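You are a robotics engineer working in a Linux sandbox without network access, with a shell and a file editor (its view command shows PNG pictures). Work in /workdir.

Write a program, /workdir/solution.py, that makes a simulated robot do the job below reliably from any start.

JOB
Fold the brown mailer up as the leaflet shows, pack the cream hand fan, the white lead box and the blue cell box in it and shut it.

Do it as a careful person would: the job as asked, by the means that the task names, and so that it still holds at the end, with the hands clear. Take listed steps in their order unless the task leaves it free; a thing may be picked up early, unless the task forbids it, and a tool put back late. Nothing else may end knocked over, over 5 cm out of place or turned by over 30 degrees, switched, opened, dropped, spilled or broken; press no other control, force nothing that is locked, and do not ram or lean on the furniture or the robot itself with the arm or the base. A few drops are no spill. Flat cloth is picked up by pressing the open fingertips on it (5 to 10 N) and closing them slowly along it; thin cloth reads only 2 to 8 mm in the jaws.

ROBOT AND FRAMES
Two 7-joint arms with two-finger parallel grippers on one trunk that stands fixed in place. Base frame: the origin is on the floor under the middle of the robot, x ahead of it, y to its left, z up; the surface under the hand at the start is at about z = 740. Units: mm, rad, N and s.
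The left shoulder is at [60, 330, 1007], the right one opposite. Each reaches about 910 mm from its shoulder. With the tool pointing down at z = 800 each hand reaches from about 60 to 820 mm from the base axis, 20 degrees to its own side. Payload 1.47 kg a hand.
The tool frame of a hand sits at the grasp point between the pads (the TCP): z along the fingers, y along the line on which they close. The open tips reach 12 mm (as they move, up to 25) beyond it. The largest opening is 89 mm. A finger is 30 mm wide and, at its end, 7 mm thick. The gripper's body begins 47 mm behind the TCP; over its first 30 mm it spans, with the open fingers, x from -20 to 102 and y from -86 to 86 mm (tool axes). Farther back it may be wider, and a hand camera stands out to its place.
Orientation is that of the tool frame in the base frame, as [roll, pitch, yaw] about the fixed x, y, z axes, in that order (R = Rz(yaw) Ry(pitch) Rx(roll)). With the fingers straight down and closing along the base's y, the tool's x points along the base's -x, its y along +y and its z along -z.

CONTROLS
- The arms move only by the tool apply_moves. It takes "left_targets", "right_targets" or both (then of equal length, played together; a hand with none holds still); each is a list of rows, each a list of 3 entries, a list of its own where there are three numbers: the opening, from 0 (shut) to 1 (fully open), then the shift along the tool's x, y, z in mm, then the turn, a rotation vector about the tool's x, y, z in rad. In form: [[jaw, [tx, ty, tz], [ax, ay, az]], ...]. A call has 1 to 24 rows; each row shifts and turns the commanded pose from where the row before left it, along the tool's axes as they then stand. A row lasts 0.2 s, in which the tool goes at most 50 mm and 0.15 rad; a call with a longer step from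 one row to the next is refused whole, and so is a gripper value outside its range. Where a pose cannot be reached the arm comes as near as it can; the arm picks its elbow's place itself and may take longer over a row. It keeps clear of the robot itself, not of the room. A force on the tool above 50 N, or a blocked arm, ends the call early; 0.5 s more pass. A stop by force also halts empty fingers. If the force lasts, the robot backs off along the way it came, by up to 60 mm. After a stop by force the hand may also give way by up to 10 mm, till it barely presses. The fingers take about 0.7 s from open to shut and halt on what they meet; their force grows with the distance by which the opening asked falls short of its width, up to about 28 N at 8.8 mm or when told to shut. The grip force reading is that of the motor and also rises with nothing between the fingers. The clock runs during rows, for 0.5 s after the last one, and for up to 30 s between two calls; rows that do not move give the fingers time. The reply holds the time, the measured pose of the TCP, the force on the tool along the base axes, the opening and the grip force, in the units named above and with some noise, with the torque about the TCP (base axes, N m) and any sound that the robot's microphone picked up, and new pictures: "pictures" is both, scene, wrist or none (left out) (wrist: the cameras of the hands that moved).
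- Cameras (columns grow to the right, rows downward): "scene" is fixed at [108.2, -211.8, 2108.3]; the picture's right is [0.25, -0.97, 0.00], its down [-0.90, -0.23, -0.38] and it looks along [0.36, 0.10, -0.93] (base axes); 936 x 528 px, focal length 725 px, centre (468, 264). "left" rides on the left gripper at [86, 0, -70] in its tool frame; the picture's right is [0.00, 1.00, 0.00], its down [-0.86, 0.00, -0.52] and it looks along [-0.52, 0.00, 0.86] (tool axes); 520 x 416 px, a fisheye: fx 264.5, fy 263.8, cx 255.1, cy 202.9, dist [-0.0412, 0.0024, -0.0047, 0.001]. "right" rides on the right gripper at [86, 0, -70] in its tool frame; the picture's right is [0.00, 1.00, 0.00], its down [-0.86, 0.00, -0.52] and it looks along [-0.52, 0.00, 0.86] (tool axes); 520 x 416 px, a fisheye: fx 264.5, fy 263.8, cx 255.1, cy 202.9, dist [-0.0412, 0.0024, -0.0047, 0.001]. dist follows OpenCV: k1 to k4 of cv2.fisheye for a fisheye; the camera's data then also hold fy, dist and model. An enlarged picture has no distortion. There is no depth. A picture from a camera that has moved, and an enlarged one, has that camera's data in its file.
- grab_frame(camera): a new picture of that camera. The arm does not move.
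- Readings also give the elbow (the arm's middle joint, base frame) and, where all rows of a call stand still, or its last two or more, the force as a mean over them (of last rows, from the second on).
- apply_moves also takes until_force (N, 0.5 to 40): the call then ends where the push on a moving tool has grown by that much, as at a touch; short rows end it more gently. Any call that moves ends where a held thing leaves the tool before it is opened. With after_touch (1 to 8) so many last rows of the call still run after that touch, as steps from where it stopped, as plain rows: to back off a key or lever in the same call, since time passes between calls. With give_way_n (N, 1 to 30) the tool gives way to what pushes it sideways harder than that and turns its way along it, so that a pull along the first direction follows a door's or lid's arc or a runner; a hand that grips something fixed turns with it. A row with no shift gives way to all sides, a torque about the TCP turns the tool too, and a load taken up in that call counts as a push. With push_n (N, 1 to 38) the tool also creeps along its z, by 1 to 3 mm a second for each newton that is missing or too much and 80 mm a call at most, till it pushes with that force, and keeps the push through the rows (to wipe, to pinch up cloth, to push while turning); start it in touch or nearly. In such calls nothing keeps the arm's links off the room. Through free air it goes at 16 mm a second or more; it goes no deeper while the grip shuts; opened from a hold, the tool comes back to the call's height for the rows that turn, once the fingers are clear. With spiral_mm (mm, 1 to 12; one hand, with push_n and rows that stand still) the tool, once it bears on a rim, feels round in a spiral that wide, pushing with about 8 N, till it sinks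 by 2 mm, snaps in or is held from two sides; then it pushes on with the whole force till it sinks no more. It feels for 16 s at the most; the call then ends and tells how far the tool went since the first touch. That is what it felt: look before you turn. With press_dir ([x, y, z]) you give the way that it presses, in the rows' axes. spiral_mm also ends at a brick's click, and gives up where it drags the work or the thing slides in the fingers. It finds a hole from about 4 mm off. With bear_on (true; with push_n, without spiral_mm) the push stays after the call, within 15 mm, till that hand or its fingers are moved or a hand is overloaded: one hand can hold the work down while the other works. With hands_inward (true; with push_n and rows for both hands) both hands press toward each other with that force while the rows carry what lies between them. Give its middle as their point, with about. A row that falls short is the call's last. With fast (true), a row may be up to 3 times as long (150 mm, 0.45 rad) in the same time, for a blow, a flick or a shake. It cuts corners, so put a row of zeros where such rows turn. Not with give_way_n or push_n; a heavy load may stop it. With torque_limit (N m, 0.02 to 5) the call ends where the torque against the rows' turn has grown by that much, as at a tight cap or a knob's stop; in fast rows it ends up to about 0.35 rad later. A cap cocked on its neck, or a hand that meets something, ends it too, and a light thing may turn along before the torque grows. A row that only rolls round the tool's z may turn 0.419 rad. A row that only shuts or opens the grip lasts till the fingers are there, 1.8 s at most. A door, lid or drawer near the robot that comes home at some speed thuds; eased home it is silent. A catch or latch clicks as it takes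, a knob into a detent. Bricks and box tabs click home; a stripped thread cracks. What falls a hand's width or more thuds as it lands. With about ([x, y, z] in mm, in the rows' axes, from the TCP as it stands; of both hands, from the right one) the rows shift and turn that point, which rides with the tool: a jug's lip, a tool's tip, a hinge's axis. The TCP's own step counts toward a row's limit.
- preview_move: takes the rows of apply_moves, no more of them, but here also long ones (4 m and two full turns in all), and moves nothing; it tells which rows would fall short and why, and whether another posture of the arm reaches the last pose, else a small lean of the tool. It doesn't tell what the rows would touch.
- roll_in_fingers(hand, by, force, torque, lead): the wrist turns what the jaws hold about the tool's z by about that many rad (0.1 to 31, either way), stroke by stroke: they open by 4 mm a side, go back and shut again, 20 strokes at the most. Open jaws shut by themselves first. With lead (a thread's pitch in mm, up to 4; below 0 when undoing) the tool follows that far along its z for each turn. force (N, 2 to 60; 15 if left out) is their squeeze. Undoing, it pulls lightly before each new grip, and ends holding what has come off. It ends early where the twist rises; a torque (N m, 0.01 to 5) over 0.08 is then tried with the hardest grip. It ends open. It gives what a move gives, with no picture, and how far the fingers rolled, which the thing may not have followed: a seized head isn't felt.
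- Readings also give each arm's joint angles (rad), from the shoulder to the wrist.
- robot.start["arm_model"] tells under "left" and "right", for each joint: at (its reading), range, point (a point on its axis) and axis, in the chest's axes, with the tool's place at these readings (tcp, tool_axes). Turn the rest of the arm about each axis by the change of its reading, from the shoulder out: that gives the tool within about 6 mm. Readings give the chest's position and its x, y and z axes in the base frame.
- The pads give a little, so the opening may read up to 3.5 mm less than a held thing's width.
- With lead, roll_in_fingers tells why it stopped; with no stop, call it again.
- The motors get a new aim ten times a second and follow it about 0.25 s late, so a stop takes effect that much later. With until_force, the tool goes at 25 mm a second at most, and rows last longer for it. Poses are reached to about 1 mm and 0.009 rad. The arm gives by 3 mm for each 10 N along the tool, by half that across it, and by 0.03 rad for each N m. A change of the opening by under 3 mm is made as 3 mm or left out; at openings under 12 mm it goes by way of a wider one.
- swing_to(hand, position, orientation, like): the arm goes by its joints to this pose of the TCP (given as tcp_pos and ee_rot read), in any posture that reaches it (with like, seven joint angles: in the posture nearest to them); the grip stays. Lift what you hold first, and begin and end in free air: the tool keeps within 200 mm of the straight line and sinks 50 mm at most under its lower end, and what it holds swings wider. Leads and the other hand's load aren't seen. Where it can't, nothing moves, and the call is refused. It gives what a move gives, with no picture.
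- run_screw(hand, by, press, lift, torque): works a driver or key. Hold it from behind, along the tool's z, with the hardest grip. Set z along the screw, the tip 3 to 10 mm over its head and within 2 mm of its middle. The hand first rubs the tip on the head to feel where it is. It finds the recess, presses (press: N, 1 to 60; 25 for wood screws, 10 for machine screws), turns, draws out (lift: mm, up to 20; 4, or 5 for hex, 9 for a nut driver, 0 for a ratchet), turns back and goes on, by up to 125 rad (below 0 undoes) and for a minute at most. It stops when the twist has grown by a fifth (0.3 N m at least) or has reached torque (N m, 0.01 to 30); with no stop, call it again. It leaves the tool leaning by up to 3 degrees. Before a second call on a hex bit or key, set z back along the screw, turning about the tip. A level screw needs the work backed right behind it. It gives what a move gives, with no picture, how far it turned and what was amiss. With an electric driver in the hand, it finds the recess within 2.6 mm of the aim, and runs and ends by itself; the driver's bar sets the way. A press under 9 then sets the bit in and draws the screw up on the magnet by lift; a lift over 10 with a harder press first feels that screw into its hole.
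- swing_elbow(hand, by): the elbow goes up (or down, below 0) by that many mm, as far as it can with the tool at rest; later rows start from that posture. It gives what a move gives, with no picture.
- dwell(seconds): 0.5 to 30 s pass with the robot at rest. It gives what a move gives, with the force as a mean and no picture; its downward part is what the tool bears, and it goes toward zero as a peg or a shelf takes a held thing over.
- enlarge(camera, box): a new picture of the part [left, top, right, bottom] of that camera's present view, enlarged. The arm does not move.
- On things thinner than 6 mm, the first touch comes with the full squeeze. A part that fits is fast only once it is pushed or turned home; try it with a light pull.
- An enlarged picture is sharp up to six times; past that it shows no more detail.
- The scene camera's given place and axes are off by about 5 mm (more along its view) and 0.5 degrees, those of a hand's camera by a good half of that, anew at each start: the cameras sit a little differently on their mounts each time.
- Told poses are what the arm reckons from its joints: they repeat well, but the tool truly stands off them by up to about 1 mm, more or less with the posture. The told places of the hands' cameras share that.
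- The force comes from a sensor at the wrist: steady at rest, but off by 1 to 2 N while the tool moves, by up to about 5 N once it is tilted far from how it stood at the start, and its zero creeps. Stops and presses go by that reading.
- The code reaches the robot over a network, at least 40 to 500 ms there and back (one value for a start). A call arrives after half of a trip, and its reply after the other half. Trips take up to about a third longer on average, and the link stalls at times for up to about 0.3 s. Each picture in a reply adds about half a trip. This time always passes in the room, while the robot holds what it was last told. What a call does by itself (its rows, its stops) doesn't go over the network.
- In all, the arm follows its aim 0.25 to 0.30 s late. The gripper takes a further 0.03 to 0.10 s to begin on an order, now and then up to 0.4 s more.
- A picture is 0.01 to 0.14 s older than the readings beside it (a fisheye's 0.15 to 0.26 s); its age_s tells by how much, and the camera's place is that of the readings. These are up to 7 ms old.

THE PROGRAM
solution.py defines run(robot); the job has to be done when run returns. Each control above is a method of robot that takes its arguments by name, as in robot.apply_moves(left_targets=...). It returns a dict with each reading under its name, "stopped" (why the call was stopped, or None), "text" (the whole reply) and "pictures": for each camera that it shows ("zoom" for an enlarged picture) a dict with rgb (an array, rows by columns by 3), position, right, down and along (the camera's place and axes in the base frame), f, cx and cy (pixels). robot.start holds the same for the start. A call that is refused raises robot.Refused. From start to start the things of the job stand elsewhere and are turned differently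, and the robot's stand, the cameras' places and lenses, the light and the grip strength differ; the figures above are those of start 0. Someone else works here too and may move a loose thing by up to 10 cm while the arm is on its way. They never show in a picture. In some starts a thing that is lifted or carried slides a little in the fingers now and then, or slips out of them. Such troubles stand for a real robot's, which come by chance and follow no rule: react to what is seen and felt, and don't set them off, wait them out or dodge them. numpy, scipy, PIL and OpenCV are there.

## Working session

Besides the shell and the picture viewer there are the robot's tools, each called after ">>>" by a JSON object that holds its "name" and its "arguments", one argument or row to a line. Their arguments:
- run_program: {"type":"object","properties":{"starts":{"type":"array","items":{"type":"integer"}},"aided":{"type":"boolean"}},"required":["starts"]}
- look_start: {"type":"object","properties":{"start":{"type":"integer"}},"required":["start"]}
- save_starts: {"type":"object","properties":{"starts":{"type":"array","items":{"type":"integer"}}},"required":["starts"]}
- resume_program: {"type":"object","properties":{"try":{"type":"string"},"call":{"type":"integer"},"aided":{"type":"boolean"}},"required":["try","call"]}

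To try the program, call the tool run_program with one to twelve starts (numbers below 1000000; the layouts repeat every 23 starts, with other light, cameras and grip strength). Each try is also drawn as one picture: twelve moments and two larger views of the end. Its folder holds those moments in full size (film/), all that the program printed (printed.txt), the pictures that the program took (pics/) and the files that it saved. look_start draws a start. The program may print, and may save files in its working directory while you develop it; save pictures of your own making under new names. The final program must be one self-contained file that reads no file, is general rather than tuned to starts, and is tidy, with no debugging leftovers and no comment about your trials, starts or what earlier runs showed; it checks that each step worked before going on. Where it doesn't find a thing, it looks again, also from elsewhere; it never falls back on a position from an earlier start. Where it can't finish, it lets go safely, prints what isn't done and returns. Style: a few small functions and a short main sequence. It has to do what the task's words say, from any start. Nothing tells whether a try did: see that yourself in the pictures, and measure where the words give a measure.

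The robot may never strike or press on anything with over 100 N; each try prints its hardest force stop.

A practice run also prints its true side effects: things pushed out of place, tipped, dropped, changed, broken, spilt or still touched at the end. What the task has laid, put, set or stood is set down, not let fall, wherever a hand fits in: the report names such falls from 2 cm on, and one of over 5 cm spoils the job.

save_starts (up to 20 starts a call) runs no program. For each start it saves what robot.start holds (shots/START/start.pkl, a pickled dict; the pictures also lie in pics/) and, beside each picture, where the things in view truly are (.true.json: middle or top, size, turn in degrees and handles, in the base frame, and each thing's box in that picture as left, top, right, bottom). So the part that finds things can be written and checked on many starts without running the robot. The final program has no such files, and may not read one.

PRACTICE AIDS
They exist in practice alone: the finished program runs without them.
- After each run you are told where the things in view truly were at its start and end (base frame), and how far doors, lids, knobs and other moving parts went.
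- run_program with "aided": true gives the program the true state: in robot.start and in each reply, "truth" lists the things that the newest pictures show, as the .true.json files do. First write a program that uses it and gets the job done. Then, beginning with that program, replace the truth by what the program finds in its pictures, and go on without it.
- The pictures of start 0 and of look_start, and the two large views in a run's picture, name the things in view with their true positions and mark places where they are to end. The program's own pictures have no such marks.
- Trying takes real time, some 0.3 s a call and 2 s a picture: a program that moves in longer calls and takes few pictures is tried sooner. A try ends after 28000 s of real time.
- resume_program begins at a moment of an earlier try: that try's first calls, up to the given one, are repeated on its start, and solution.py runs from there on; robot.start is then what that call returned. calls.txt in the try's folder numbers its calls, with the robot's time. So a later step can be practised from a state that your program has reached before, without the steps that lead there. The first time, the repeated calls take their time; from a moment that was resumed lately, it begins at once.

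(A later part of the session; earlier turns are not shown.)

```bash
cd /workdir; cat dev/p/a_core.py dev/p/b_model.py
```

```text
"""Folds the brown mailer, packs the fan and the two small boxes in it and shuts it."""
from collections import namedtuple
from contextlib import suppress

import cv2
import numpy as np
from scipy.spatial.transform import Rotation as Rot

TABLE, OPEN = 740.0, 88.8
HAND = {1: 'right', -1: 'left'}
U, V, Z = np.eye(3)


def unit(v):
    return np.asarray(v, float) / np.linalg.norm(v)


def cos(deg):
    return np.cos(np.radians(deg))


def sin(deg):
    return np.sin(np.radians(deg))


def pose(p=(0, 0, 0), R=np.eye(3)):
    T = np.eye(4)
    T[:3, :3], T[:3, 3] = R, p
    return T


def turned(axis, deg, about=(0, 0, 0)):
    R = cv2.Rodrigues(unit(axis) * np.radians(deg))[0]
    return pose(about - R @ about, R)


def step_between(A, B):
    """Shift and turn that take pose A to pose B, in A's axes."""
    D = np.linalg.inv(A) @ B
    return D[:3, 3], Rot.from_matrix(D[:3, :3]).as_rotvec()


def tip_reach(gap):
    """How far the fingertips stand beyond the TCP at this opening."""
    return np.sqrt(55 ** 2 - (gap / 2 - 8.9) ** 2) - 29.8


def tips(p, lean=(0, 0), cam=V, gap=0, off=(0, 0, 0)):
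    """Hand pose with the fingertips (plus off, in tool axes) at p. The hand leans by
    lean degrees toward +u and +v, and its camera stands out toward cam."""
    z = -unit([*np.tan(np.radians(lean)), 1])
    x = unit(cam - z * (cam @ z))
    R = np.column_stack([x, np.cross(z, x), z])
    return pose(p - R @ (np.array(off) + [0, 0, tip_reach(gap)]), R)


def on_table(x, y, yaw, z=0):
    return pose((x, y, TABLE + z)) @ turned(Z, yaw)


def place_of(T):
    return [T[0, 3], T[1, 3], np.degrees(np.arctan2(T[1, 0], T[0, 0]))]


def from_shoulder(s, T):
    return np.hypot(T[0, 3] - 60, T[1, 3] + 330 * s)


def between(A, B, share):
    shift, turn = step_between(A, B)
    return A @ pose(shift * share, Rot.from_rotvec(turn * share).as_matrix())


class Stuck(Exception):
    """A step has not worked."""


class Rig:
    """Both arms, moved by poses in the mailer's frame, and all that is known of the scene."""

    def __init__(self, robot):
        self.robot, self.reading = robot, robot.start
        self.aim = {s: self.measured(s) for s in HAND}
        self.gap = {s: self.opening(s) for s in HAND}
        self.error = {camera: np.zeros(6) for camera in ('scene', 'left', 'right')}
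        self.box, self.edge, self.fold, self.items, self.clicks = on_table(430, 0, -90), None, {}, {}, 0

    def call(self, name, **args):
        try:
            self.reading = getattr(self.robot, name)(**args)
        except self.robot.Refused as why:
            raise Stuck(f'{name} was refused: {why}')
        self.clicks += str(self.reading.get('heard')).count('click')

    def pictures(self):
        return sorted(self.reading['pictures'].items())

    def measured(self, s):
        r, h = self.reading, HAND[s]
        return pose(r[h + '_tcp_pos'], Rot.from_euler('xyz', r[h + '_ee_rot']).as_matrix())

    def here(self, s):
        return np.linalg.inv(self.box) @ self.aim[s]

    def opening(self, s):
        return self.reading[HAND[s] + '_finger_gap']

    def force(self, s):
        return self.box[:3, :3].T @ self.reading[HAND[s] + '_contact_force']

    def attempt(self, paths, gaps=None, speed=45, turn=0.14, rest=0, **options):
        """Take the hands through their lists of poses, all in step. Tells whether they got there."""
        paths = {s: [self.box @ T for T in (p if isinstance(p, list) else [p])] for s, p in paths.items()}
        self.gap.update(gaps or {})
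        ways = {s: [self.aim[s]] for s in paths}
        for i in range(max(map(len, paths.values()))):
            legs = {s: (ways[s][-1], p[min(i, len(p) - 1)]) for s, p in paths.items()}
            n = int(max(np.max(np.linalg.norm(step_between(*leg), axis=1) / [speed, turn]) for leg in legs.values()) + 0.999) or 1
            for s, leg in legs.items():
                ways[s] += [between(*leg, k / n) for k in range(1, n + 1)]
        ways = {s: way + way[-1:] * rest for s, way in ways.items()}
        last = len(ways[s]) - 1
        for first in range(0, last, 24):
            parts = {s: way[first:first + 25] for s, way in ways.items()}
            rows = {HAND[s] + '_targets': [[min(1.0, self.gap[s] / OPEN), *(x.tolist() for x in step_between(A, B))]
                                           for A, B in zip(part, part[1:])] for s, part in parts.items()}
            self.call('apply_moves', **rows, **{k: v for k, v in options.items() if k != 'pictures' or first + 24 >= last})
            off = max(np.linalg.norm(step_between(part[-1], self.measured(s))[0]) for s, part in parts.items())
            short = self.reading['stopped'] or 'out of reach' in self.reading['text'] and off > 6
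            for s, part in parts.items():
                self.aim[s] = self.measured(s) if short or 'push_n' in options else part[-1]
            if short:
                return False
        return True

    def move(self, paths, gaps=None, **options):
        if not self.attempt(paths, gaps, **options):
            raise Stuck(self.reading['stopped'] or 'an arm falls short of its aim')

    def shift(self, s, d, **options):
        self.move({s: pose(d) @ self.here(s)}, **options)

    def grip(self, s, gap):
        self.attempt({s: self.here(s)}, {s: gap})
        return self.opening(s)

    def bear(self, s, T, force, rest):
        self.attempt({s: T}, rest=rest, push_n=force, bear_on=True, press_dir=(-self.aim[s][2, :3]).tolist())

    def press(self, s, T, force=15, braced=(0, 0, 0)):
        """Bring the tips down to T and keep bearing on what lies there, braced against a coming push."""
        self.move({s: pose(4 * Z) @ T}, speed=12)
        self.bear(s, self.here(s), force, 4)
        self.bear(s, pose((self.force(s) - braced) * [0.45, 0.45, 0]) @ self.here(s), force, 2)

    def lift(self, s, d):
        """Leave a contact; the arm's give is then gone from its reading."""
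        self.shift(s, d)
        self.aim[s] = self.measured(s)

    def raise_elbow(self, s):
        with suppress(Stuck):
            self.call('swing_elbow', hand=HAND[s], by=200)

    def let_go(self):
        """Free both hands from whatever they touch or pinch, and draw them back along their fingers."""
        for s in HAND:
            self.aim[s] = self.measured(s)
            if self.gap[s] == 0 and self.opening(s) > 1.5:
                self.grip(s, self.opening(s) + 20)
        for s in sorted(HAND, key=lambda s: -self.here(s)[2, 3]):
            self.attempt({s: self.here(s) @ pose(-70 * Z)}, speed=20)

    def swing(self, s, T):
        """Go to T by the joints, into a posture with the elbow up and the wrist unwound."""
        T = self.box @ T
        aside = np.arctan2(T[1, 3] + 330 * s, T[0, 3] - 60)
        self.call('swing_to', hand=HAND[s], position=T[:3, 3].tolist(), like=[s * aside + 0.2, 0.1, -0.2, 2.1, 0, 1.0, aside],
                  orientation=Rot.from_matrix(T[:3, :3]).as_euler('xyz').tolist())
        self.aim[s] = self.measured(s)

# The mailer's frame: u to the right, v toward the lid, z up, from the middle of the floor's underside.
HALF_U, HALF_V, CARD, WALL, FLAP_END = 118.2, 76.4, 2.8, 67.0, 259.5
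PANELS = {  # parent, a point of the crease, and the outline of the flat blank's right half
    'floor': (None, None, [(0, -76.4), (118.2, -76.4), (118.2, 76.4), (0, 76.4)]),
    'front': ('floor', -HALF_V * V, [(0, -76.4), (115.1, -76.4), (115.1, -143.5), (11, -143.5), (0, -133)]),
    'back': ('floor', HALF_V * V, [(0, 76.4), (115.1, 76.4), (115.1, 144.9), (0, 144.9)]),
    'front_ear': ('front', 115.1 * U, [(115.1, -78), (186.5, -78), (186.5, -126), (162, -138.5), (115.1, -142)]),
    'back_ear': ('back', 115.1 * U, [(115.1, 78), (186.5, 78), (186.5, 126), (162, 138.5), (115.1, 142)]),
    'outer': ('floor', HALF_U * U, [(118.2, -76.4), (186.2, -76.4), (186.2, 76.4), (118.2, 76.4)]),
    'top': ('outer', 186.2 * U, [(186.2, -73), (193.1, -73), (193.1, 73), (186.2, 73)]),
    'inner': ('top', 193.1 * U, [(193.1, -73), (258, -71), (260.5, -50), (260.5, 50), (258, 71), (193.1, 73)]),
    'lid': ('back', 144.9 * V, [(0, 144.9), (107.5, 144.9), (107.5, 294), (0, 294)]),
    'wing': ('lid', 107.5 * U, [(107.5, 147), (122, 150), (144, 170), (165.5, 207), (165.5, 266), (107.5, 287)]),
    'tuck': ('lid', 294 * V, [(0, 294), (102.5, 294), (102.5, 337), (95, 350), (82, 356), (0, 356)])}


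def panel(name, s=1, **fold):
    """Pose of a panel on side s, with the named creases bent by so many degrees."""
    parent, crease, _ = PANELS[name]
    if parent is None:
        return np.eye(4)
    crease = crease * [s, 1, 1]
    bend = fold.get(name, fold.get(f'{HAND[s]}_{name}', 0))
    return panel(parent, s, **fold) @ turned((crease[1], -crease[0], 0), bend, crease + CARD / 2 * Z)


def slab(outline, low, high):
    return np.array([(x, y, z, 1.0) for x, y in outline for z in (low, high)])


def mailer_solids(place, **fold):
    return [slab(outline, 0, CARD) * [s, 1, 1, 1] @ (place @ panel(name, s, **fold)).T
            for name, (_, _, outline) in PANELS.items() for s in HAND]


def against(P, at, lean, cam=V):
    """Shut fingertips against the outer face of the panel with pose P, at a point of the flat blank."""
    T, outside = tips((P @ [*at, CARD / 2, 1])[:3], lean, cam), -P[:3, 2]
    return pose(outside * (3 + np.abs(outside @ T[:3, :2]) @ [13, 5])) @ T



def bar(first, last, width, low, high):
    return slab([(x, y) for x in (first, last) for y in (-width / 2, width / 2)], low, high)


def disc(x, radius, low, high):
    return slab([(x + radius * cos(a), radius * sin(a)) for a in range(0, 360, 15)], low, high)


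# Hand, colours, convex solids, the grip (along the item, width, height of the tips) and the place in the mailer (u, v, turn, lean).
Item = namedtuple('Item', 'hand colours solids along width height berth')
ITEMS = {
    'cream hand fan': Item(-1, ['pale'], [np.vstack([disc(49.5, 47, 3, 8), disc(49.5, 35, 0, 41)]),
                                          np.vstack([bar(-93, 10, 36, 2, 8), bar(-76, 10, 36, 8, 28)])], -18, 36, 8, (-10, 6, 210, -9)),
    'white lead box': Item(1, ['pale'], [bar(-37, 37, 30, 0, 20)], 0, 30, 11, (56, -47, 0, -15)),
    'blue cell box': Item(1, ['blue', 'pale'], [bar(-37, 37, 22, 0, 22)], 8, 22, 11, (57, -4, 17, 0))}


def item_solids(name, place):
    return [corners @ place.T for corners in ITEMS[name].solids]
```

```bash
cd /workdir; cat dev/p/d_see.py dev/p/e_find.py
```

```text
GROUND = ['table', 'floor']


def colours(rgb):
    """Masks of the colours of the scene, after a white balance on the table's green."""
    r, g, b = cv2.GaussianBlur(rgb.astype(np.float32), (0, 0), 0.8).transpose(2, 0, 1)
    green = (r < 0.75 * g - 3) & (b < 1.1 * g)
    cast = np.median(b[green] / g[green]) / 0.87 if green.mean() > 0.02 else 1
    r, b = r * cast ** 0.6, b / cast
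    blue = (b > 1.15 * g + 4) & (b + r > 1.95 * g)
    ground = (r < 0.84 * g - 3) & (b + r < 1.9 * g)
    card = (r > 1.07 * g) & (g > 1.22 * b + 2) & (r < 1.6 * g) & (g < 1.8 * b)
    return {'table': ground & (b < 1.08 * g), 'floor': ground & (b > 1.12 * g), 'card': card, 'blue': blue,
            'pale': (r > 0.88 * g) & (r < 1.25 * g) & (g > 65) & ~card & ~blue}


def camera_pose(picture, error):
    """The told place of a camera, put right by its mounting error (mm and degrees along its own axes)."""
    told = pose(picture['position'], np.column_stack([picture[k] for k in ('right', 'down', 'along')]))
    return told @ pose(error[:3], cv2.Rodrigues(np.radians(error[3:]))[0])


def sample(picture, rays):
    """The colours that a picture shows along rays in its camera's axes; black where it shows nothing of use."""
    rgb, (x, y, z) = picture['rgb'].copy(), np.moveaxis(rays, -1, 0)
    scale = 1 / np.maximum(z, 1e-6)
    if picture.get('model') == 'fisheye':
        out = np.hypot(x, y) + 1e-9
        angle = np.arctan2(out, z)
        scale = np.minimum(angle, 1.4) * np.polyval([*picture['dist'][::-1], 1], np.minimum(angle, 1.4) ** 2) / out
        rgb[int(picture['cy'] + 0.5 * picture['fy']):] = 0  # the gripper's body
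    columns, rows = picture['cx'] + picture['f'] * scale * x, picture['cy'] + picture.get('fy', picture['f']) * scale * y
    return cv2.remap(rgb, *np.clip([columns, rows], -9, 9999).astype(np.float32), cv2.INTER_LINEAR)


def plan_view(picture, error, frame, reach, step):
    """Colour masks of a square in the plane of a frame; rows go along its y and columns along its x."""
    x, y = np.meshgrid(*[np.arange(-reach, reach + 1, step)] * 2)
    T = np.linalg.inv(camera_pose(picture, error)) @ frame
    return colours(sample(picture, np.dstack([x, y]) @ T[:3, :2].T + T[:3, 3]))


class Outline:
    """Where a picture shows a colour, and where the background, round the given solids; free of distortion."""
    SIZE = 560

    def __init__(self, picture, error, solids, colour, background):
        corners = np.vstack(solids) @ np.linalg.inv(camera_pose(picture, error)).T
        ahead = (corners.min(0) + corners.max(0))[:3] / 2
        radius = np.linalg.norm(corners[:, :3] - ahead, axis=1).max() + 40
        self.picture, self.f = picture, self.SIZE / 2 * np.linalg.norm(ahead) / radius
        self.turn = pose(R=Rot.align_vectors([unit(ahead)], [Z])[0].as_matrix())
        x, y = (np.indices([self.SIZE] * 2)[::-1] - self.SIZE / 2) / self.f
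        masks = colours(sample(picture, np.dstack([x, y, np.ones_like(x)]) @ self.turn[:3, :3].T))
        self.rgb = sample(picture, np.dstack([x, y, np.ones_like(x)]) @ self.turn[:3, :3].T)  # DEV
        fore, back = (cv2.GaussianBlur(np.any([masks[c] for c in names], 0).astype(np.float32), (0, 0), 1 + self.f / picture['f'])
                      for names in (colour, background))
        self.known = np.uint8(fore + back > 0.6) * 255
        self.shown = self.shrunk(np.uint8(fore > back) * 255)

    def shrunk(self, mask):
        return cv2.resize(mask & self.known, None, fx=0.25, fy=0.25, interpolation=cv2.INTER_AREA).astype(np.float32) / 255

    def drawn(self, solids, error):
        T, mask = np.linalg.inv(camera_pose(self.picture, error) @ self.turn), np.zeros_like(self.known)
        for corners in solids:
            p = corners @ T.T
            pixels = 16 * (self.f * p[:, :2] / np.maximum(p[:, 2:3], 10) + self.SIZE / 2)
            cv2.fillConvexPoly(mask, cv2.convexHull(pixels.astype(np.int32)), 255, shift=4)
        return mask


def fit(pictures, colour, background, model, unknowns):
    """Tune the unknowns (each a first guess, its spread and a small step) from coarse to fine, until the solids that
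    model makes of them match the pictures. Gives the values, the share of the area that misses and the share in view."""
    def masks(x):
        solids, errors = model(x)
        return [o.drawn(solids, errors[camera]) for o, (camera, _) in zip(outlines, pictures)]

    def misses(x, blur):
        return np.concatenate([cv2.GaussianBlur(o.shrunk(m) - o.shown, (0, 0), blur).ravel() for o, m in zip(outlines, masks(x))])

    guess, spread, step = np.array(unknowns, float).T
    x, stiff, (solids, errors) = guess.copy(), np.diag(0.05 / spread ** 2), model(guess)
    outlines = [Outline(picture, errors[camera], solids, colour, background) for camera, picture in pictures]
    for blur in (7, 3, 1.2):
        for _ in range(10):
            J = np.array([(misses(x + d, blur) - misses(x - d, blur)) / (2 * d.sum()) for d in np.diag(step)])
            change = np.linalg.solve(J @ J.T + stiff, stiff @ (guess - x) - J @ misses(x, blur))
            size = np.abs(change / step).max() / blur
            x += change / max(1, size / 3)
            if size < 0.08:
                break
    whole = masks(x)
    seen = [o.shrunk(m) for o, m in zip(outlines, whole)]
    fit.last = outlines, seen  # DEV
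    wrong = sum((np.abs(m - o.shown) * cv2.dilate(m, np.ones((13, 13)))).sum() for o, m in zip(outlines, seen))
    return x, (wrong + 1) / (np.sum(seen) + 1), np.sum(seen) / (np.count_nonzero(whole) / 16 + 1)


def lying(T, turn_step):
    """The unknowns of a thing that lies on the table near T."""
    return list(zip(place_of(T), (50, 50, 30), (1.5, 1.5, turn_step)))


def lookout(s):
    return tips((s * 240, -40, 300), (s * 18, -28))


def outer_lookout(s):
    return tips((s * 190, 20, 300), (s * 8, 0), s * U)


def inner_lookout(s):
    return tips((s * 270, 40, 190), (s * 25, 0), 0.3 * V - s * U)


def view_from(rig, where, pictures='wrist'):
    """Raise both hands, take them to these lookouts, or as near as they come, and give the pictures."""
    low = {s: pose((s * 30, -20, 260 - rig.here(s)[2, 3])) @ rig.here(s) for s in HAND if rig.here(s)[2, 3] < 200}
    if low:
        rig.attempt(low)
    rig.attempt({s: where(s) for s in HAND})
    for s in HAND:
        rig.raise_elbow(s)
    rig.attempt({s: rig.here(s) for s in HAND}, {s: OPEN for s in HAND}, pictures=pictures)
    return rig.pictures()


def votes(rig, pictures, frame, reach, step, plus, minus):
    """A plan of the table in which the pictures vote for the colours plus and against the colours minus."""
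    plans = [plan_view(picture, rig.error[camera], frame, reach, step) for camera, picture in pictures]
    return np.sign(sum(np.float32(np.any([m[c] for c in plus], 0)) - np.any([m[c] for c in minus], 0) for m in plans))


def footprint(solids, reach, step):
    mask = np.zeros([2 * reach // step + 1] * 2, np.uint8)
    for corners in solids:
        cv2.fillConvexPoly(mask, cv2.convexHull(np.int32((corners[:, :2] + reach) / step + 0.5)), 1)
    return mask


def search_blank(rig, pictures):
    """Slide and turn the flat blank's shape over a plan of the table."""
    plan, best = votes(rig, pictures, on_table(500, 0, 0), 900, 6, ['card'], GROUND), []
    for yaw in range(-180, 180, 4):
        shape = np.float32(footprint(mailer_solids(turned(Z, yaw)), 420, 6))
        _, score, _, (x, y) = cv2.minMaxLoc(cv2.filter2D(plan, -1, 1.3 * shape - 0.3 * cv2.dilate(shape, np.ones((15, 15))), borderType=0))
        best.append((score / shape.sum(), 500 + 6 * x - 900, 6 * y - 900, yaw))
    score, *place = max(best)
    return on_table(*place) if score > 0.4 else None


def calibrate(rig, pictures):
    """Fit the flat blank's place and the hand cameras' mounting errors to pictures taken from several sides."""
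    def model(x):
        return mailer_solids(on_table(*x[:3])), {'left': x[3:9], 'right': x[9:]}
    x, miss, _ = fit(pictures, ['card'], GROUND, model, lying(rig.box, 0.5) + ([(0, 3, 2)] * 3 + [(0, 0.3, 0.3)] * 3) * 2)
    rig.note('calibrate', miss, x[3:])  # DEV
    rig.box = on_table(*x[:3])
    rig.error.update(model(x)[1])
    return miss < 0.03


def find_edge(rig, pictures):
    """The table's front edge, as a frame with x along it and y onto the table."""
    frame, best = rig.box @ pose(-100 * V), []
    plan = votes(rig, pictures, frame, 450, 2, ['table'], ['floor'])
    points, sign = 2.0 * np.argwhere(plan)[:, ::-1] - 450, plan[plan != 0]
    for yaw in np.arange(-50, 50, 0.25):
        profile = np.bincount(np.int32(points @ [-sin(yaw), cos(yaw)] + 700.5), sign, 1400)
        rise = np.convolve(profile, np.r_[np.linspace(0, 1, 12), 0, np.linspace(-1, 0, 12)], 'same')
        best.append((rise.max(), yaw, rise.argmax() - 700))
    score, yaw, offset = max(best)
    rig.note('edge score', score)  # DEV
    return frame @ turned(Z, yaw) @ pose(offset * V) if score > 200 else None


def measure(rig, pictures, expected):
    """Fit the mailer's place and the named creases, from their expected and their former angles. Tells whether it fits."""
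    def model(x):
        return mailer_solids(on_table(*x[:3]), **{**rig.fold, **dict(zip(expected, x[3:]))}), rig.error
    place = rig.box
    for angles in [expected.values(), [rig.fold.get(name, 0) for name in expected]] * 2:
        x, miss, seen = fit(pictures, ['card'], GROUND, model, lying(place, 0.5) + [(deg, 20, 2) for deg in angles])
        rig.compare(x, expected, miss, seen)  # DEV
        place = on_table(*x[:3])
        if miss < 0.04 and seen > 0.3:
            rig.box = place
            rig.fold.update(zip(expected, x[3:]))
            return True
    return False


def look(rig, **expected):
    """Measure the mailer from the lookouts: the named creases, and those that can still swing."""
    loose = ['lid'] if rig.fold.get('left_outer', 0) > 80 else ['lid', 'front', 'back']
    expected = {**{name: rig.fold.get(name, 0) for name in loose}, **expected}
    if not any(measure(rig, view_from(rig, where), expected) for where in (lookout, outer_lookout)):
        raise Stuck('the mailer does not look as it should')


def sight(rig, name, picture, guess):
    """Fit an item to one picture. Gives its place, the share of it that misses and the share in view."""
    x, miss, seen = fit([picture], ITEMS[name].colours, GROUND + ['card'], lambda x: (item_solids(name, on_table(*x)), rig.error), lying(guess, 1.5))
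    rig.note('sight', name, picture[0], x, miss, seen)  # DEV
    return on_table(*x), miss, seen


def search_item(rig, name, pictures):
    """Try the item's shape on each blob of its colour and size. Tells whether one fits."""
    area = footprint(ITEMS[name].solids, 120, 3).sum()
    for camera, picture in pictures:
        mask = np.uint8(plan_view(picture, rig.error[camera], on_table(500, 0, 0, 12), 750, 3)[ITEMS[name].colours[0]])
        mask = cv2.morphologyEx(cv2.morphologyEx(mask, cv2.MORPH_CLOSE, np.ones((3, 3))), cv2.MORPH_OPEN, np.ones((4, 4)))
        for blob in cv2.findContours(mask, cv2.RETR_EXTERNAL, cv2.CHAIN_APPROX_NONE)[0]:
            (x, y), (w, h), yaw = cv2.minAreaRect(blob)
            guess = on_table(500 + 3 * x - 750, 3 * y - 750, yaw + 90 * (h > w))
            if 0.5 < cv2.contourArea(blob) / area < 2.5 and max(w, h) < 3 * np.sqrt(area) and from_shoulder(ITEMS[name].hand, guess) < 900:
                for flip in (0, 180)[:len(ITEMS[name].solids)]:
                    place, miss, seen = sight(rig, name, (camera, picture), guess @ turned(Z, flip))
                    if miss < 0.18 * seen ** 2:
                        rig.items[name] = place
                        return True
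    return False


def find_item(rig, name, pictures=()):
    """Search the pictures at hand, and then new ones from the lookouts and from over both sides of the table."""
    def aside(v):
        return lambda s: tips((s * 380, v, 280), (0, -15))
    if not search_item(rig, name, pictures):
        if not any(search_item(rig, name, view_from(rig, where, 'both')) for where in (lookout, aside(-80), aside(120), lookout)):
            raise Stuck(f'the {name} is not to be seen')


def survey(rig):
    """Find the blank, the table's edge and the items. Gives the pictures that were taken."""
    blank = search_blank(rig, rig.pictures())
    for s in sorted(HAND, key=lambda s: s * rig.aim[s][1, 3]):
        rig.swing(s, tips((s * 260, 0, 300), cam=s * U))
    for _ in range(3):
        if blank is not None:
            rig.box = blank
            pictures = [p for where in (outer_lookout, inner_lookout, lookout) for p in view_from(rig, where, 'both')][::-1]
            close = [p for p in pictures if p[0] != 'scene']
            rig.edge = find_edge(rig, close) if calibrate(rig, close) else None
            if rig.edge is not None:
                for name in ITEMS:
                    find_item(rig, name, close + pictures)
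                return pictures
        blank = search_blank(rig, view_from(rig, lookout, 'both'))
    raise Stuck("the flat mailer or the table's edge is not to be seen")
```

```bash
cd /workdir; cat dev/p/k_items.py dev/p/m_fold.py
```

```text
def pick(rig, name):
    """Grip the item, looking again on the way in case it has been moved. Gives the hand's pose in the item's frame."""
    s, _, _, along, width, height, _ = ITEMS[name]
    hold = tips((along, 0, height), cam=U, gap=width)

    def grasp():
        T = np.linalg.inv(rig.box) @ rig.items[name]
        if len(ITEMS[name].solids) == 1 and T[:3, 0] @ (V + 0.6 * U) < 0:
            rig.items[name], T = rig.items[name] @ turned(Z, 180), T @ turned(Z, 180)
        return T @ hold

    for _ in range(5):
        rig.move({s: pose(110 * Z) @ grasp()}, {s: width + 26}, rest=1, pictures='wrist')
        if not search_item(rig, name, rig.pictures()):
            find_item(rig, name)
            continue
        rig.move({s: [pose(110 * Z) @ grasp(), pose(55 * Z) @ grasp()]}, speed=30)
        if rig.attempt({s: grasp()}, speed=10, until_force=5, pictures='wrist'):
            place, miss, seen = sight(rig, name, rig.pictures()[0], rig.items[name])
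            shift, turn = step_between(rig.items[name], place)
            if miss < 0.3 and seen > 0.3 and np.linalg.norm(shift) < 6 and abs(turn[2]) < 0.15:
                if abs(rig.grip(s, 0) - width) < 5:
                    return pose(-shift[0] * U) @ hold
                rig.grip(s, width + 26)
        rig.shift(s, 110 * Z)
    raise Stuck(f'the {name} cannot be gripped')


def holds(rig, name):
    return abs(rig.opening(ITEMS[name].hand) - ITEMS[name].width) < 6


def set_down(rig, name, T):
    """Lower the held item until it bears, and let go if that is at the hand pose T. Tells whether it was."""
    s = ITEMS[name].hand
    rig.attempt({s: pose(14 * Z) @ T}, speed=10, until_force=4) and rig.attempt({s: pose(-3 * Z) @ T}, speed=3, until_force=3)
    rig.note('set down', rig.here(s)[2, 3] - T[2, 3])  # DEV
    if not holds(rig, name) or rig.here(s)[2, 3] > T[2, 3] + 12:
        return False
    rig.grip(s, ITEMS[name].width + 7)
    return True


def park(rig, name, place):
    s = ITEMS[name].hand
    for _ in range(3):
        hold = pick(rig, name)
        there = np.linalg.inv(rig.box) @ pose(place[:3, 3] - rig.items[name][:3, 3]) @ rig.items[name] @ hold
        done = rig.attempt({s: [pose(30 * Z) @ rig.here(s), pose(30 * Z) @ there]}, speed=30) and set_down(rig, name, there)
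        if done:
            rig.items[name] = rig.box @ there @ np.linalg.inv(hold)
        rig.shift(s, 110 * Z)
        if done:
            return
    raise Stuck(f'the {name} cannot be set aside')


def clear_space(rig, pictures, route):
    """Move each item that lies where the blank or the hands will pass to the nearest free part of the table."""
    spot, reach, step = route[-1], 700, 4
    local = np.linalg.inv(spot)
    passed = [c for A, B in zip(route, route[1:]) for k in range(7) for c in mailer_solids(local @ between(A, B, k / 6))]
    passed = footprint(passed + [bar(-265, 265, 800, 0, 0)], reach, step)
    free = (cv2.medianBlur(votes(rig, pictures, spot, reach, step, ['table'], ['floor', 'card', 'pale', 'blue']), 5) > 0) & ~passed.astype(bool)
    shifts = sorted(((u, v) for u in range(-300, 301, 10) for v in range(-300, 301, 10)), key=lambda d: np.hypot(*d))

    def room(area, name, place):
        solids = item_solids(name, local @ place)
        points = np.vstack(solids + [c.mean(0) for c in solids])[:, :2]
        return step * area[tuple(np.clip(np.int32((points + reach) / step + 0.5), 0, len(area) - 1).T[::-1])].min()

    def distances(mask):
        return cv2.distanceTransform(np.uint8(mask), cv2.DIST_L2, 3)

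    for name, item in ITEMS.items():
        if room(distances(passed == 0), name, rig.items[name]) < 18:
            area = distances(free)
            places = (spot @ pose((*d, 0)) @ local @ rig.items[name] for d in shifts)
            place = next((T for T in places if room(area, name, T) > 32 and 260 < from_shoulder(item.hand, T) < 620), None)
            if place is None:
                raise Stuck(f'there is no room to set the {name} aside')
            park(rig, name, place)
            free &= footprint(item_solids(name, local @ place), reach, step) == 0


def lies_at(rig, name, place):
    """Whether the picture just taken shows the item near this place."""
    found, miss, seen = sight(rig, name, rig.pictures()[0], place)
    shift, turn = step_between(place, found)
    rig.note('lies', shift, np.degrees(turn[2]), miss, seen)  # DEV
    rig.items[name] = found
    return miss < 0.3 and seen > 0.3 and np.linalg.norm(shift) < 18 and abs(turn[2]) < 0.25


def pack(rig, name):
    s, (u, v, turn, lean) = ITEMS[name].hand, ITEMS[name].berth
    berth = pose((u, v, CARD)) @ turned(Z, turn)
    for _ in range(4):
        hold = pick(rig, name)
        there = berth @ turned(U, lean) @ hold
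        way = [pose(88 * Z) @ rig.here(s), pose((s * 300, -20, 88)) @ turned(Z, 90 - s * 45) @ hold, pose(85 * Z) @ there]
        laid = rig.attempt({s: way}, speed=35, rest=1) and set_down(rig, name, there)
        if holds(rig, name) and not laid:
            raise Stuck(f'the {name} does not go into the mailer')
        rig.move({s: rig.here(s) @ pose(-85 * Z)}, speed=25, rest=1, pictures='wrist')
        done = laid and lies_at(rig, name, rig.box @ berth)
        pictures = rig.pictures()
        rig.move({s: [pose((s * 100, -30, 40)) @ rig.here(s), lookout(s)]})
        if done:
            return
        find_item(rig, name, pictures)
    raise Stuck(f'the {name} does not stay in its place')


def lifting_side(rig):
    """The side on which the front wall lies nearer to the table's edge."""
    return 1 if rig.box[:3, 0] @ rig.edge[:3, 1] < 0 else -1


def overhanging(rig):
    """Where the blank has to lie for a finger to get under the end of its front wall, past the table's
    edge and at an easy distance from the lifting arm's shoulder."""
    s, (along, inward) = lifting_side(rig), rig.edge[:3, :2].T
    end = np.linalg.inv(rig.edge) @ rig.box @ [s * 98, -HALF_V - WALL, 0, 1]
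    place = pose(-(end[1] + 12 + 15 * abs(rig.box[:3, 0] @ inward)) * inward) @ rig.box
    while from_shoulder(s, place @ pose((s * 98, -205, 0))) < 365:
        place = pose(-s * 2 * along) @ place
    return place


def working_spot(rig, deepest=175):
    """The place within easy reach of both arms, no further from the edge than the flat lid has room for."""
    inward = rig.edge[:3, 1]
    edge = rig.edge[:3, 3] @ inward
    return pose(inward * np.clip(450, edge + 95, edge + deepest) + TABLE * Z, rig.edge[:3, :3])


def drag_to_edge(rig):
    for _ in range(7):
        s, way = -lifting_side(rig), step_between(rig.box, overhanging(rig))[0]
        if abs(rig.edge[:3, 1] @ rig.box[:3, :3] @ way) < 4 and np.linalg.norm(way) < 15:
            return
        touch = tips((0, 60, CARD), gap=OPEN)
        rig.move({s: pose(25 * Z) @ touch}, {s: OPEN})
        rig.press(s, touch, 6)
        rig.note('drag', way)  # DEV
        rig.attempt({s: pose(1.4 * way + 2 * unit(way)) @ rig.here(s)}, speed=5, push_n=6)
        rig.lift(s, 40 * Z)
        look(rig)
    raise Stuck("the blank does not slide to the table's edge")


def fold_front_wall(rig):
    """One finger of the open hand dips past the table's edge, lifts the wall and creases it down over the floor."""
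    def at(deg, out=0):
        tip_on = deg > 72
        p = panel('front', front=deg) @ [s * 98, -HALF_V - WALL + 10 * tip_on + np.interp(deg, [0, 40], [3, 0]) - out, 0, 1]
        return tips(p[:3], (0, -18), -s * U, OPEN, (0, -s * OPEN / 2, 0 if tip_on else -10))
    drag_to_edge(rig)
    s = lifting_side(rig)
    holder, beyond = tips((-s * 55, 15, CARD), (-s * 18, 0)), at(0, 7)
    rig.move({s: pose(70 * Z) @ beyond @ pose(-25 * Z), -s: pose(30 * Z) @ holder}, {s: OPEN, -s: 0})
    rig.press(-s, holder, 18, 2 * V)
    rig.move({s: beyond @ pose(-25 * Z)})
    rig.move({s: beyond}, speed=5, until_force=5)
    rig.move({s: [at(deg) for deg in range(0, 41, 5)]}, speed=8)
    rig.move({s: [at(deg) for deg in range(48, 121, 8)]}, speed=12)
    rig.move({s: [at(deg) for deg in range(124, 153, 4)]}, rest=2)
    rig.move({s: [at(deg) for deg in range(132, 59, -20)] + [pose(60 * Z) @ at(60)]})
    rig.lift(-s, 110 * Z)


def pinch_front_wall(rig, s, u=60, lean=18):
    grasp = tips((s * u, -HALF_V, 42), (s * lean, 0), s * U)
    rig.move({s: pose((0, -14, 60)) @ grasp}, {s: 70}, rest=1)
    rig.move({s: [pose(-10 * V) @ grasp, grasp]}, speed=25)
    if not 1 < rig.grip(s, 0) < 7:
        raise Stuck('the front wall is not between the fingers')
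    return grasp


def slide(rig, s, place):
    """Slide the mailer to a place by its front wall. The hand keeps its grip."""
    grasp = pinch_front_wall(rig, s)
    rig.box = place
    rig.move({s: [pose(Z) @ grasp, grasp], -s: lookout(-s)}, speed=25, turn=0.07)
    return grasp


def centre(rig):
    spot = working_spot(rig, 270)
    shift, turn = step_between(rig.box, spot)
    if np.linalg.norm(shift) > 30 or abs(turn[2]) > 0.15:
        slide(rig, -1, spot)
        rig.grip(-1, 50)
        rig.lift(-1, 90 * Z)
        look(rig, back=90)


def behind_lid(s, deg, u, r, lean):
    """Shut fingertips against the outside of the back wall or lid, which stand at deg, r from the floor's crease."""
    back = np.interp(deg, [110, 165], [15, 6])
    return tips((s * u, HALF_V + r * cos(deg) + back * sin(deg), r * sin(deg) - back * cos(deg)), (s * lean[0], lean[1]))


def under_wing(s, deg):
    return behind_lid(s, deg, np.interp(deg, [55, 90], [130, 95]), 155, (np.interp(deg, [35, 95], [68, 50]), np.interp(deg, [35, 95], [-20, 30])))


def raise_lid(rig, s):
    """The other hand slides the blank to the working spot by its front wall and tips it up, so that
    hand s gets under the lid's wing and can raise the lid and the back wall together."""
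    grasp, under = slide(rig, -s, working_spot(rig)), under_wing(s, 32)
    rig.move({-s: turned(V, -s * 21, -s * FLAP_END * U) @ grasp, s: pose((s * 110, -90, 130)) @ under}, {s: 0}, speed=30)
    rig.move({s: [pose((s * 90, 0, 60)) @ under, pose((s * 60, 0, 6)) @ under]})
    rig.move({s: under}, speed=20)
    rig.move({-s: grasp}, speed=15)
    rig.grip(-s, 60)
    holder = tips((-s * 25, -5, CARD + 4), (-s * 20, -14), -s * U)
    rig.shift(-s, 80 * Z)
    rig.move({-s: [pose(120 * Z) @ holder, pose(50 * Z) @ holder]}, {-s: 0})
    rig.press(-s, holder)
    rig.move({s: [under_wing(s, deg) for deg in range(35, 96, 10)]}, speed=20, rest=1)
    rig.move({s: [under_wing(s, deg) for deg in range(85, 34, -10)]}, speed=30)
    rig.lift(-s, 110 * Z)


def fold_back_wall(rig, s=1):
    """Crease the back wall down over the floor, so that it stays upright when it has sprung back."""
    raise_lid(rig, s)
    holder = tips((-s * 166, -10, CARD + 7), (-s * 36, 0), V - s * U)
    rig.move({-s: [pose((-s * 20, 0, 100)) @ holder, pose(20 * Z) @ holder]})
    rig.press(-s, holder, 20, -3 * V)
    over = [behind_lid(s, 97, 30, 120, (38, 32)), behind_lid(s, 100, -30, 80, (30, 26))]
    over += [behind_lid(s, deg, -40, 54, (22, np.interp(deg, [104, 140], [22, 0]))) for deg in range(106, 171, 8)]
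    rig.move({s: [under_wing(s, deg) for deg in range(45, 96, 10)] + over[:3]}, speed=20)
    rig.move({s: over[3:]}, speed=5, rest=2)
    rig.call('dwell', seconds=7)
    rig.move({s: over[-2:1:-2] + [behind_lid(s, 82, 0, 80, (25, 24)), behind_lid(s, 76, 230, 110, (28, 15))]}, speed=30)
    rig.lift(-s, (-s * 30, 0, 110))


def fold_ears(rig, s):
    """Walk the shut fingertips round each ear's hinge until it lies close to its wall.
    The other hand holds the floor down, and its body keeps the lid from tipping forward."""
    def back(deg):
        at = s * (115 + np.interp(deg, [-60, 0, 90], [52, 63, 50])), 114
        return against(panel('back_ear', s, back=87, back_ear=deg), at, (s * 34, np.interp(deg, [-60, 0, 120, 165], [4, -4, -14, -26])), s * U)

    def front(deg):
        return against(panel('front_ear', s, front=68, front_ear=deg), (s * 167, -105), (s * 15, 0), s * U)

    holder = tips((-s * 65, 14, CARD), cam=-s * U)
    rig.move({-s: [pose((-s * 150, -20, 120)) @ holder, pose((-s * 40, -50, 100)) @ holder, pose((0, -25, 40)) @ holder],
              s: [pose((s * 100, -120, 60)) @ back(-75), pose((s * 80, 30, 40)) @ back(-75)]}, {s: 0, -s: 0})
    rig.press(-s, holder, 18)
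    rig.move({s: pose((0, 30, 40)) @ back(-75)})
    for ear, first, last in ((back, -75, 166), (front, -45, 160)):
        rig.move({s: pose((105 - ear(first)[2, 3]) * Z) @ ear(first)}, rest=1)
        rig.move({s: ear(first)}, speed=25)
        rig.move({s: [ear(deg) for deg in [*range(first, last, 15), last]]}, speed=15, rest=1)
        rig.move({s: [ear(135), ear(105), ear(70), pose((s * 50, 0, 70)) @ ear(60)]})
    rig.lift(-s, (-s * 40, -50, 100))


def fold_side(rig, s):
    """Raise the side flap, roll its inner wall over the ears and push its tabs along the floor until they click home."""
    def under(deg):
        spin = np.interp(deg, [50, 90], [0, 90])
        return against(panel('outer', s, outer=deg), (s * 228, -10), (s * np.interp(deg, [40, 90], [62, 25]), 0), cos(spin) * V + s * sin(spin) * U)

    def over(deg):
        P = panel('inner', s, outer=90, top=min(deg, 95), inner=max(deg - 95, 0))
        return against(P, (s * np.interp(deg, [0, 90, 120, 150], [228, 233, 236, 247]), -10), (s * np.interp(deg, [0, 60, 150], [25, 15, -12]), 0), s * U)

    start = tips((s * 216, -10, 66), (s * 62, 0))
    rig.move({s: pose((s * 90, 0, 70)) @ start}, {s: 0})
    grasp = pinch_front_wall(rig, -s, 38, 25)
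    pivot = HALF_U if rig.fold.get(HAND[-s] + '_outer', 0) > 45 else FLAP_END
    rig.move({-s: turned(V, -s * np.degrees(np.arcsin(92 / (pivot + 228))), -s * pivot * U) @ grasp}, speed=30)
    rig.move({s: [pose((s * 60, 0, 5)) @ start, start]}, speed=25)
    rig.move({-s: grasp, s: under(42)}, speed=12)
    rig.bear(-s, grasp, 15, 3)
    rig.move({s: [under(deg) for deg in range(50, 91, 10)]}, speed=15)
    low, seat = tips((s * 75, -10, 9), (-s * 14, 0), s * U), tips((s * 114, -10, 72), cam=s * U)
    rig.move({s: [over(deg) for deg in range(15, 156, 10)] + [low]}, speed=12)
    rig.attempt({s: low}, rest=20, push_n=27, press_dir=(low[:3, :3].T @ unit([s, 0, 0.15])).tolist())
    rig.lift(s, -s * 40 * U)
    rig.move({s: [pose((-s * 30, 0, 15)) @ seat, pose(10 * Z) @ seat]}, speed=25)
    rig.attempt({s: pose(-12 * Z) @ seat}, speed=3, until_force=15)
    rig.move({s: pose((s * 60, 0, 70)) @ seat})
    rig.grip(-s, 50)
    rig.lift(-s, 90 * Z)
```

```bash
cd /workdir; cat dev/p/n_lid.py dev/p/x_main.py dev/p/y_dev.py; cat dev/lg dev/rp dev/mk
```

```text
def fold_wings(rig):
    """Both hands pinch a wing from above; each in turn bends its own in while the other steadies the lid."""
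    def grasp(s, deg, back_off=0):
        upright = tips((s * 143, HALF_V, 180), (s * 24, 0), -s * U)
        return panel('wing', s, back=90, wing=deg) @ np.linalg.inv(panel('back', back=90)) @ upright @ pose(-back_off * Z)
    rig.move({s: pose((s * 40, -90, 20)) @ grasp(s, 0, 55) for s in HAND}, {s: 70 for s in HAND})
    rig.move({s: [grasp(s, 0, 55), grasp(s, 0)] for s in HAND}, speed=25)
    rig.move({s: grasp(s, 0) for s in HAND}, {s: 0 for s in HAND})
    for s in HAND:
        rig.move({s: [grasp(s, deg) for deg in (*range(20, 121, 20), 100, 80, 60)]}, speed=15)
    rig.attempt({s: grasp(s, 60) for s in HAND}, {s: 24 for s in HAND})
    rig.move({s: [grasp(s, 60, 55), pose((s * 70, -20, 0)) @ grasp(s, 60, 55)] for s in HAND})


def over_wing(s, u):
    return tips((s * u, HALF_V, 160), (s * 65, 0), s * U, 64)


def flatten_wings(rig):
    """From both sides at once, slide the open jaws over the lid's edges and squeeze the wings flat against it."""
    rig.move({s: [pose((s * 30, 0, 50)) @ over_wing(s, 175), over_wing(s, 165)] for s in HAND}, {s: 64 for s in HAND}, rest=1)
    rig.move({s: over_wing(s, 78) for s in HAND}, speed=10)
    rig.move({s: over_wing(s, 78) for s in HAND}, {s: 0 for s in HAND}, rest=4)


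def fold_tuck(rig, s=1):
    """Sweep the tuck flap forward while the other hand still holds the lid."""
    def sweep(deg):
        return against(panel('tuck', back=90, tuck=deg), (s * 20, 337), (s * 25, np.interp(deg, [0, 60], [10, 0])), s * U)
    def leave(h):
        rig.grip(h, 64)
        rig.move({h: over_wing(h, 170)}, speed=20)
    flatten_wings(rig)
    leave(s)
    rig.move({s: [pose((s * 160, 30, 10)) @ sweep(0), pose(30 * V) @ sweep(0)]}, {s: 0}, rest=1)
    rig.move({s: [sweep(deg) for deg in (*range(0, 121, 15), 120, 100, 75, 50)] + [pose((s * 60, 0, 40)) @ sweep(50)]}, speed=12)
    leave(-s)


def shut_lid(rig, s=1):
    """The open jaws of hand s straddle the lid's front edge, bend the tuck flap under and lead it in behind
    the front wall; the other hand keeps the mailer from sliding back."""
    def astride(lid, flap, reach=47, lean=0):
        p = panel('tuck', back=90, lid=lid, tuck=flap) @ [0, 294 + reach, 0, 1]
        return tips(p[:3], (0, lean), s * U, 56, (0, s * 28, 0))
    def bent(lid, lean, flap=118):
        return astride(lid, flap, 56 * cos(lid + lean) / sin(flap), lean)
    def on_lid(lid):
        p = panel('lid', back=90, lid=lid) @ [0, 250, 0, 1]
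        return tips(p[:3], (0, 0), s * U, 60, (0, -s * 30, 0))
    stop = against(panel('back', back=90), (0, HALF_V + 30), (-s * 55, 45))
    way_in = [pose((-s * 190, 40, 110)) @ stop, pose((-s * 40, 35, 10)) @ stop]
    rig.move({-s: way_in, s: pose(25 * Z) @ astride(0, 45)}, {-s: 0, s: 56}, rest=1)
    rig.move({-s: [pose(15 * V) @ stop, stop]}, speed=15)
    rig.move({s: [astride(0, 45), astride(2, 60), astride(9, 74), astride(20, 90), bent(35, 0), bent(45, -4), bent(55, -9), bent(60, -11)]}, speed=12)
    rig.move({s: [bent(66, -14), bent(74, -18)]}, speed=5)
    rig.attempt({s: on_lid(75)}, {s: 60}, speed=8)
    rig.move({s: [on_lid(81), on_lid(88)]}, speed=8)
    top = tips((0, -55, 68.5), cam=s * U)
    rig.shift(s, 30 * Z)
    rig.move({s: pose(20 * Z) @ top}, {s: 0})
    rig.attempt({s: top}, speed=4, until_force=8)
    rig.move({s: pose(70 * Z) @ top, -s: way_in[::-1]})


def fold(rig, what, action, **ranges):
    """Do a folding step until each named crease (lowest, expected and highest angle) stands within its range."""
    for _ in range(3):
        rig.note('==', what)  # DEV
        try:
            action(rig)
        except Stuck as trouble:
            print(f'Trouble in trying to {what}:', trouble)
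            rig.let_go()
        look(rig, **{name: usual for name, (_, usual, _) in ranges.items()})
        if all(low <= rig.fold[name] <= high for name, (low, _, high) in ranges.items()):
            return
    raise Stuck(f'could not {what}')


def job(rig):
    pictures = survey(rig)
    clear_space(rig, pictures, [rig.box, overhanging(rig), working_spot(rig), working_spot(rig, 270)])
    look(rig)
    fold(rig, 'raise the front wall', fold_front_wall, front=(58, 75, 100))
    fold(rig, 'raise the back wall', fold_back_wall, back=(80, 97, 110), left_back_ear=(-80, -38, 30), right_back_ear=(-80, -38, 30))
    centre(rig)
    for s, side in HAND.items():
        fold(rig, f'turn the {side} ears in', lambda rig: fold_ears(rig, s), **{f'{side}_{end}_ear': (50, 83, 130) for end in ('front', 'back')})
    for s, side in HAND.items():
        rig.fold.update({side + '_top': 87, side + '_inner': 93, side + '_front_ear': 90, side + '_back_ear': 90})
        fold(rig, f'lock the {side} side', lambda rig: fold_side(rig, s), **{side + '_outer': (84, 90, 96)})
    rig.fold.update(front=89, back=90, left_outer=90, right_outer=90, lid=0)
    for name in ITEMS:
        rig.note('==', name)  # DEV
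        pack(rig, name)
    look(rig, left_wing=0, right_wing=0, lid=0)
    fold(rig, 'bend the wings in', fold_wings, left_wing=(45, 58, 110), right_wing=(45, 58, 110))
    fold(rig, 'bend the tuck flap in', fold_tuck, left_wing=(87, 100, 125), right_wing=(87, 93, 125), tuck=(45, 60, 100), lid=(-15, 0, 15))
    rig.fold['tuck'] = 90
    fold(rig, 'shut the lid', shut_lid, lid=(82, 90, 100))


def run(robot):
    rig = Rig(robot)
    try:
        job(rig)
    except Stuck as trouble:
        print('Not done:', trouble)
        rig.let_go()

np.set_printoptions(precision=1, suppress=True, linewidth=200)
import pickle, zlib, os, sys, time
REPLAY = None
SNAP = ()
class Tape:
    """records replies; plays the first ones back when a try is resumed"""
    def __init__(s, robot):
        s.refused = []; s.robot = robot; s.Refused = robot.Refused; s.log = [('start', s.pack(robot.start))]; s.old = []; s.start = robot.start
        if REPLAY and not globals().get('MOCK'):
            s.old = pickle.load(open(f'/workdir/runs/{REPLAY[0]}/tape.pkl', 'rb'))[:REPLAY[1] + 1]
            s.log = s.old[:1]; s.start = s.unpack(s.old[0][1])
    def pack(s, r): return None if globals().get('MOCK') else zlib.compress(pickle.dumps(dict(r)), 1)
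    def unpack(s, b): return pickle.loads(zlib.decompress(b))
    def live(s): return len(s.log) >= len(s.old)
    def __getattr__(s, name):
        def f(**a):
            if not s.live():
                n, b = s.old[len(s.log)]; assert n == name, (len(s.log), n, name)
                s.log.append((n, b)); return s.unpack(b)
            try: r = getattr(s.robot, name)(**a)
            except s.Refused as e: s.refused.append((len(s.log), name, str(e))); raise
            s.log.append((name, s.pack(r))); return r
        return f
    def save(s):
        if not globals().get('MOCK'): pickle.dump(s.log, open('tape.pkl', 'wb'))
def short(k): return ''.join(w[0] for w in k.replace('_', ' ').split())
class DevRig(Rig):
    def __init__(self, robot):
        super().__init__(Tape(robot)); self.truth = {}; self.take(self.reading); self.lines = []; self.sc = self.reading['pictures']['scene']; DevRig.me = self
    def take(self, r):
        self.last = {x['name']: x for x in r.get('truth', []) or []}
        for k, x in self.last.items():
            if k in ITEMS and k in self.truth and np.linalg.norm(np.subtract(x['centre'], self.truth[k]['centre'])) > 3:
                self.note('   moved', k, (np.linalg.inv(self.box) @ [*x['centre'], 1])[:3], 'yaw', x['yaw'] - place_of(self.box)[2], 'tilt', x['tilt'])
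        self.truth.update(self.last)
    def note(self, *a):
        self.lines.append(' '.join(f'{x:.3g}' if isinstance(x, (float, np.floating)) else str(x) for x in a))
    def call(self, name, **a):
        try: super().call(name, **a)
        except Stuck as e: self.note('!! refused', str(e)[:150]); raise
        r = self.reading; f = sys._getframe(1)
        while f.f_code.co_name in ('attempt', 'move', 'shift', 'grip', 'bear', 'press', 'lift', 'swing'): f = f.f_back
        hands = [s for s in (-1, 1) if HAND[s] + '_targets' in a or name != 'apply_moves']
        odd = [(r['stopped'] or '').replace('as much as was asked', 'asked.')[:90]] + [l for l in r['text'].split('\n') if 'out of reach' in l] + [str(r.get('heard') or '')]
        self.note(len(self.robot.log) - 1, f"t{r['time']:.0f} {f.f_code.co_name}:{f.f_lineno}", *(f"{HAND[s][0]}{np.int32((np.linalg.inv(self.box) @ self.measured(s) @ [0, 0, tip_reach(self.opening(s)), 1])[:3].round())} F{np.int32(self.force(s).round())} g{self.opening(s):.0f}" for s in hands), *('!! ' + x for x in odd if x))
        if r.get('truth'): self.take(r)
        if f.f_code.co_name in SNAP and self.robot.live(): self.snap()
    def state(self):
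        m = self.last.get('brown mailer'); d = ''
        if m: d = f"d={np.array(place_of(np.linalg.inv(self.box) @ on_table(*m['centre'][:2], m['yaw'])))} t{m['tilt']}"
        return d + ' ' + ' '.join(f"{short(k[13:])}={x['now']:.0f}" for k, x in sorted(self.last.items()) if 'now' in x and abs(x['now']) > 2.5)
    def snap(self, half=260):
        c = self.sc; d = self.box[:3, 3] + self.box[:3, 1] * 40 + [0, 0, 60] - c['position']; z = d @ c['along']
        u = c['cx'] + c['f'] * (d @ c['right']) / z; v = c['cy'] + c['f'] * (d @ c['down']) / z; r = half * c['f'] / z
        self.take(self.robot.robot.enlarge(camera='scene', box=[int(b) for b in (max(0, u - r * 1.3), max(0, v - r), min(936, u + r * 1.3), min(528, v + r))]))
        self.note('   snap', self.state())
    def compare(self, x, names, miss, seen):
        old, self.box = self.box, on_table(*x[:3])
        self.note('LOOK', np.array(x[:3]), 'moved', np.array(place_of(np.linalg.inv(old) @ self.box)), f'miss {miss:.3f} seen {seen:.2f}', *(f'{short(k)}={v:.0f}' for k, v in zip(names, x[3:])), '| true', self.state())
        self.box = old
Rig, plain_run = DevRig, run
def run(robot):
    t = time.time()
    try: plain_run(robot)
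    finally:
        me = DevRig.me; me.robot.save()
        if not globals().get('MOCK'): open('log.txt', 'w').write('\n'.join(me.lines) + '\n')
        print([l for l in me.lines if l.startswith('==')][-1:], f'{time.time() - t:.0f}s real')
#!/bin/bash
# lg RUN : the gist of each log of a run
for d in /workdir/runs/$1_*; do echo "### $(basename $d)"; grep -E "${2:-LOOK|==|!!|moved|calib|set down}" $d/log.txt | grep -v -E "was asked|by asked" | cut -c1-${3:-220}; done
#!/bin/bash
# rp RUN N [STAGE] : set the replay point (no arguments: none) and build; with STAGE: begin there without the tape
cd /workdir
if [ -z "$1" ]; then v=None; else v="('$(basename $(ls -d runs/$1* | head -1))', $2${3:+, \"$3\"})"; fi
sed -i "s/^REPLAY = .*/REPLAY = $v/" dev/p/y_dev.py; dev/mk; grep ^REPLAY solution.py
#!/bin/bash
cat /workdir/dev/p/*.py > /workdir/solution.py && python3 -m py_compile /workdir/solution.py
```

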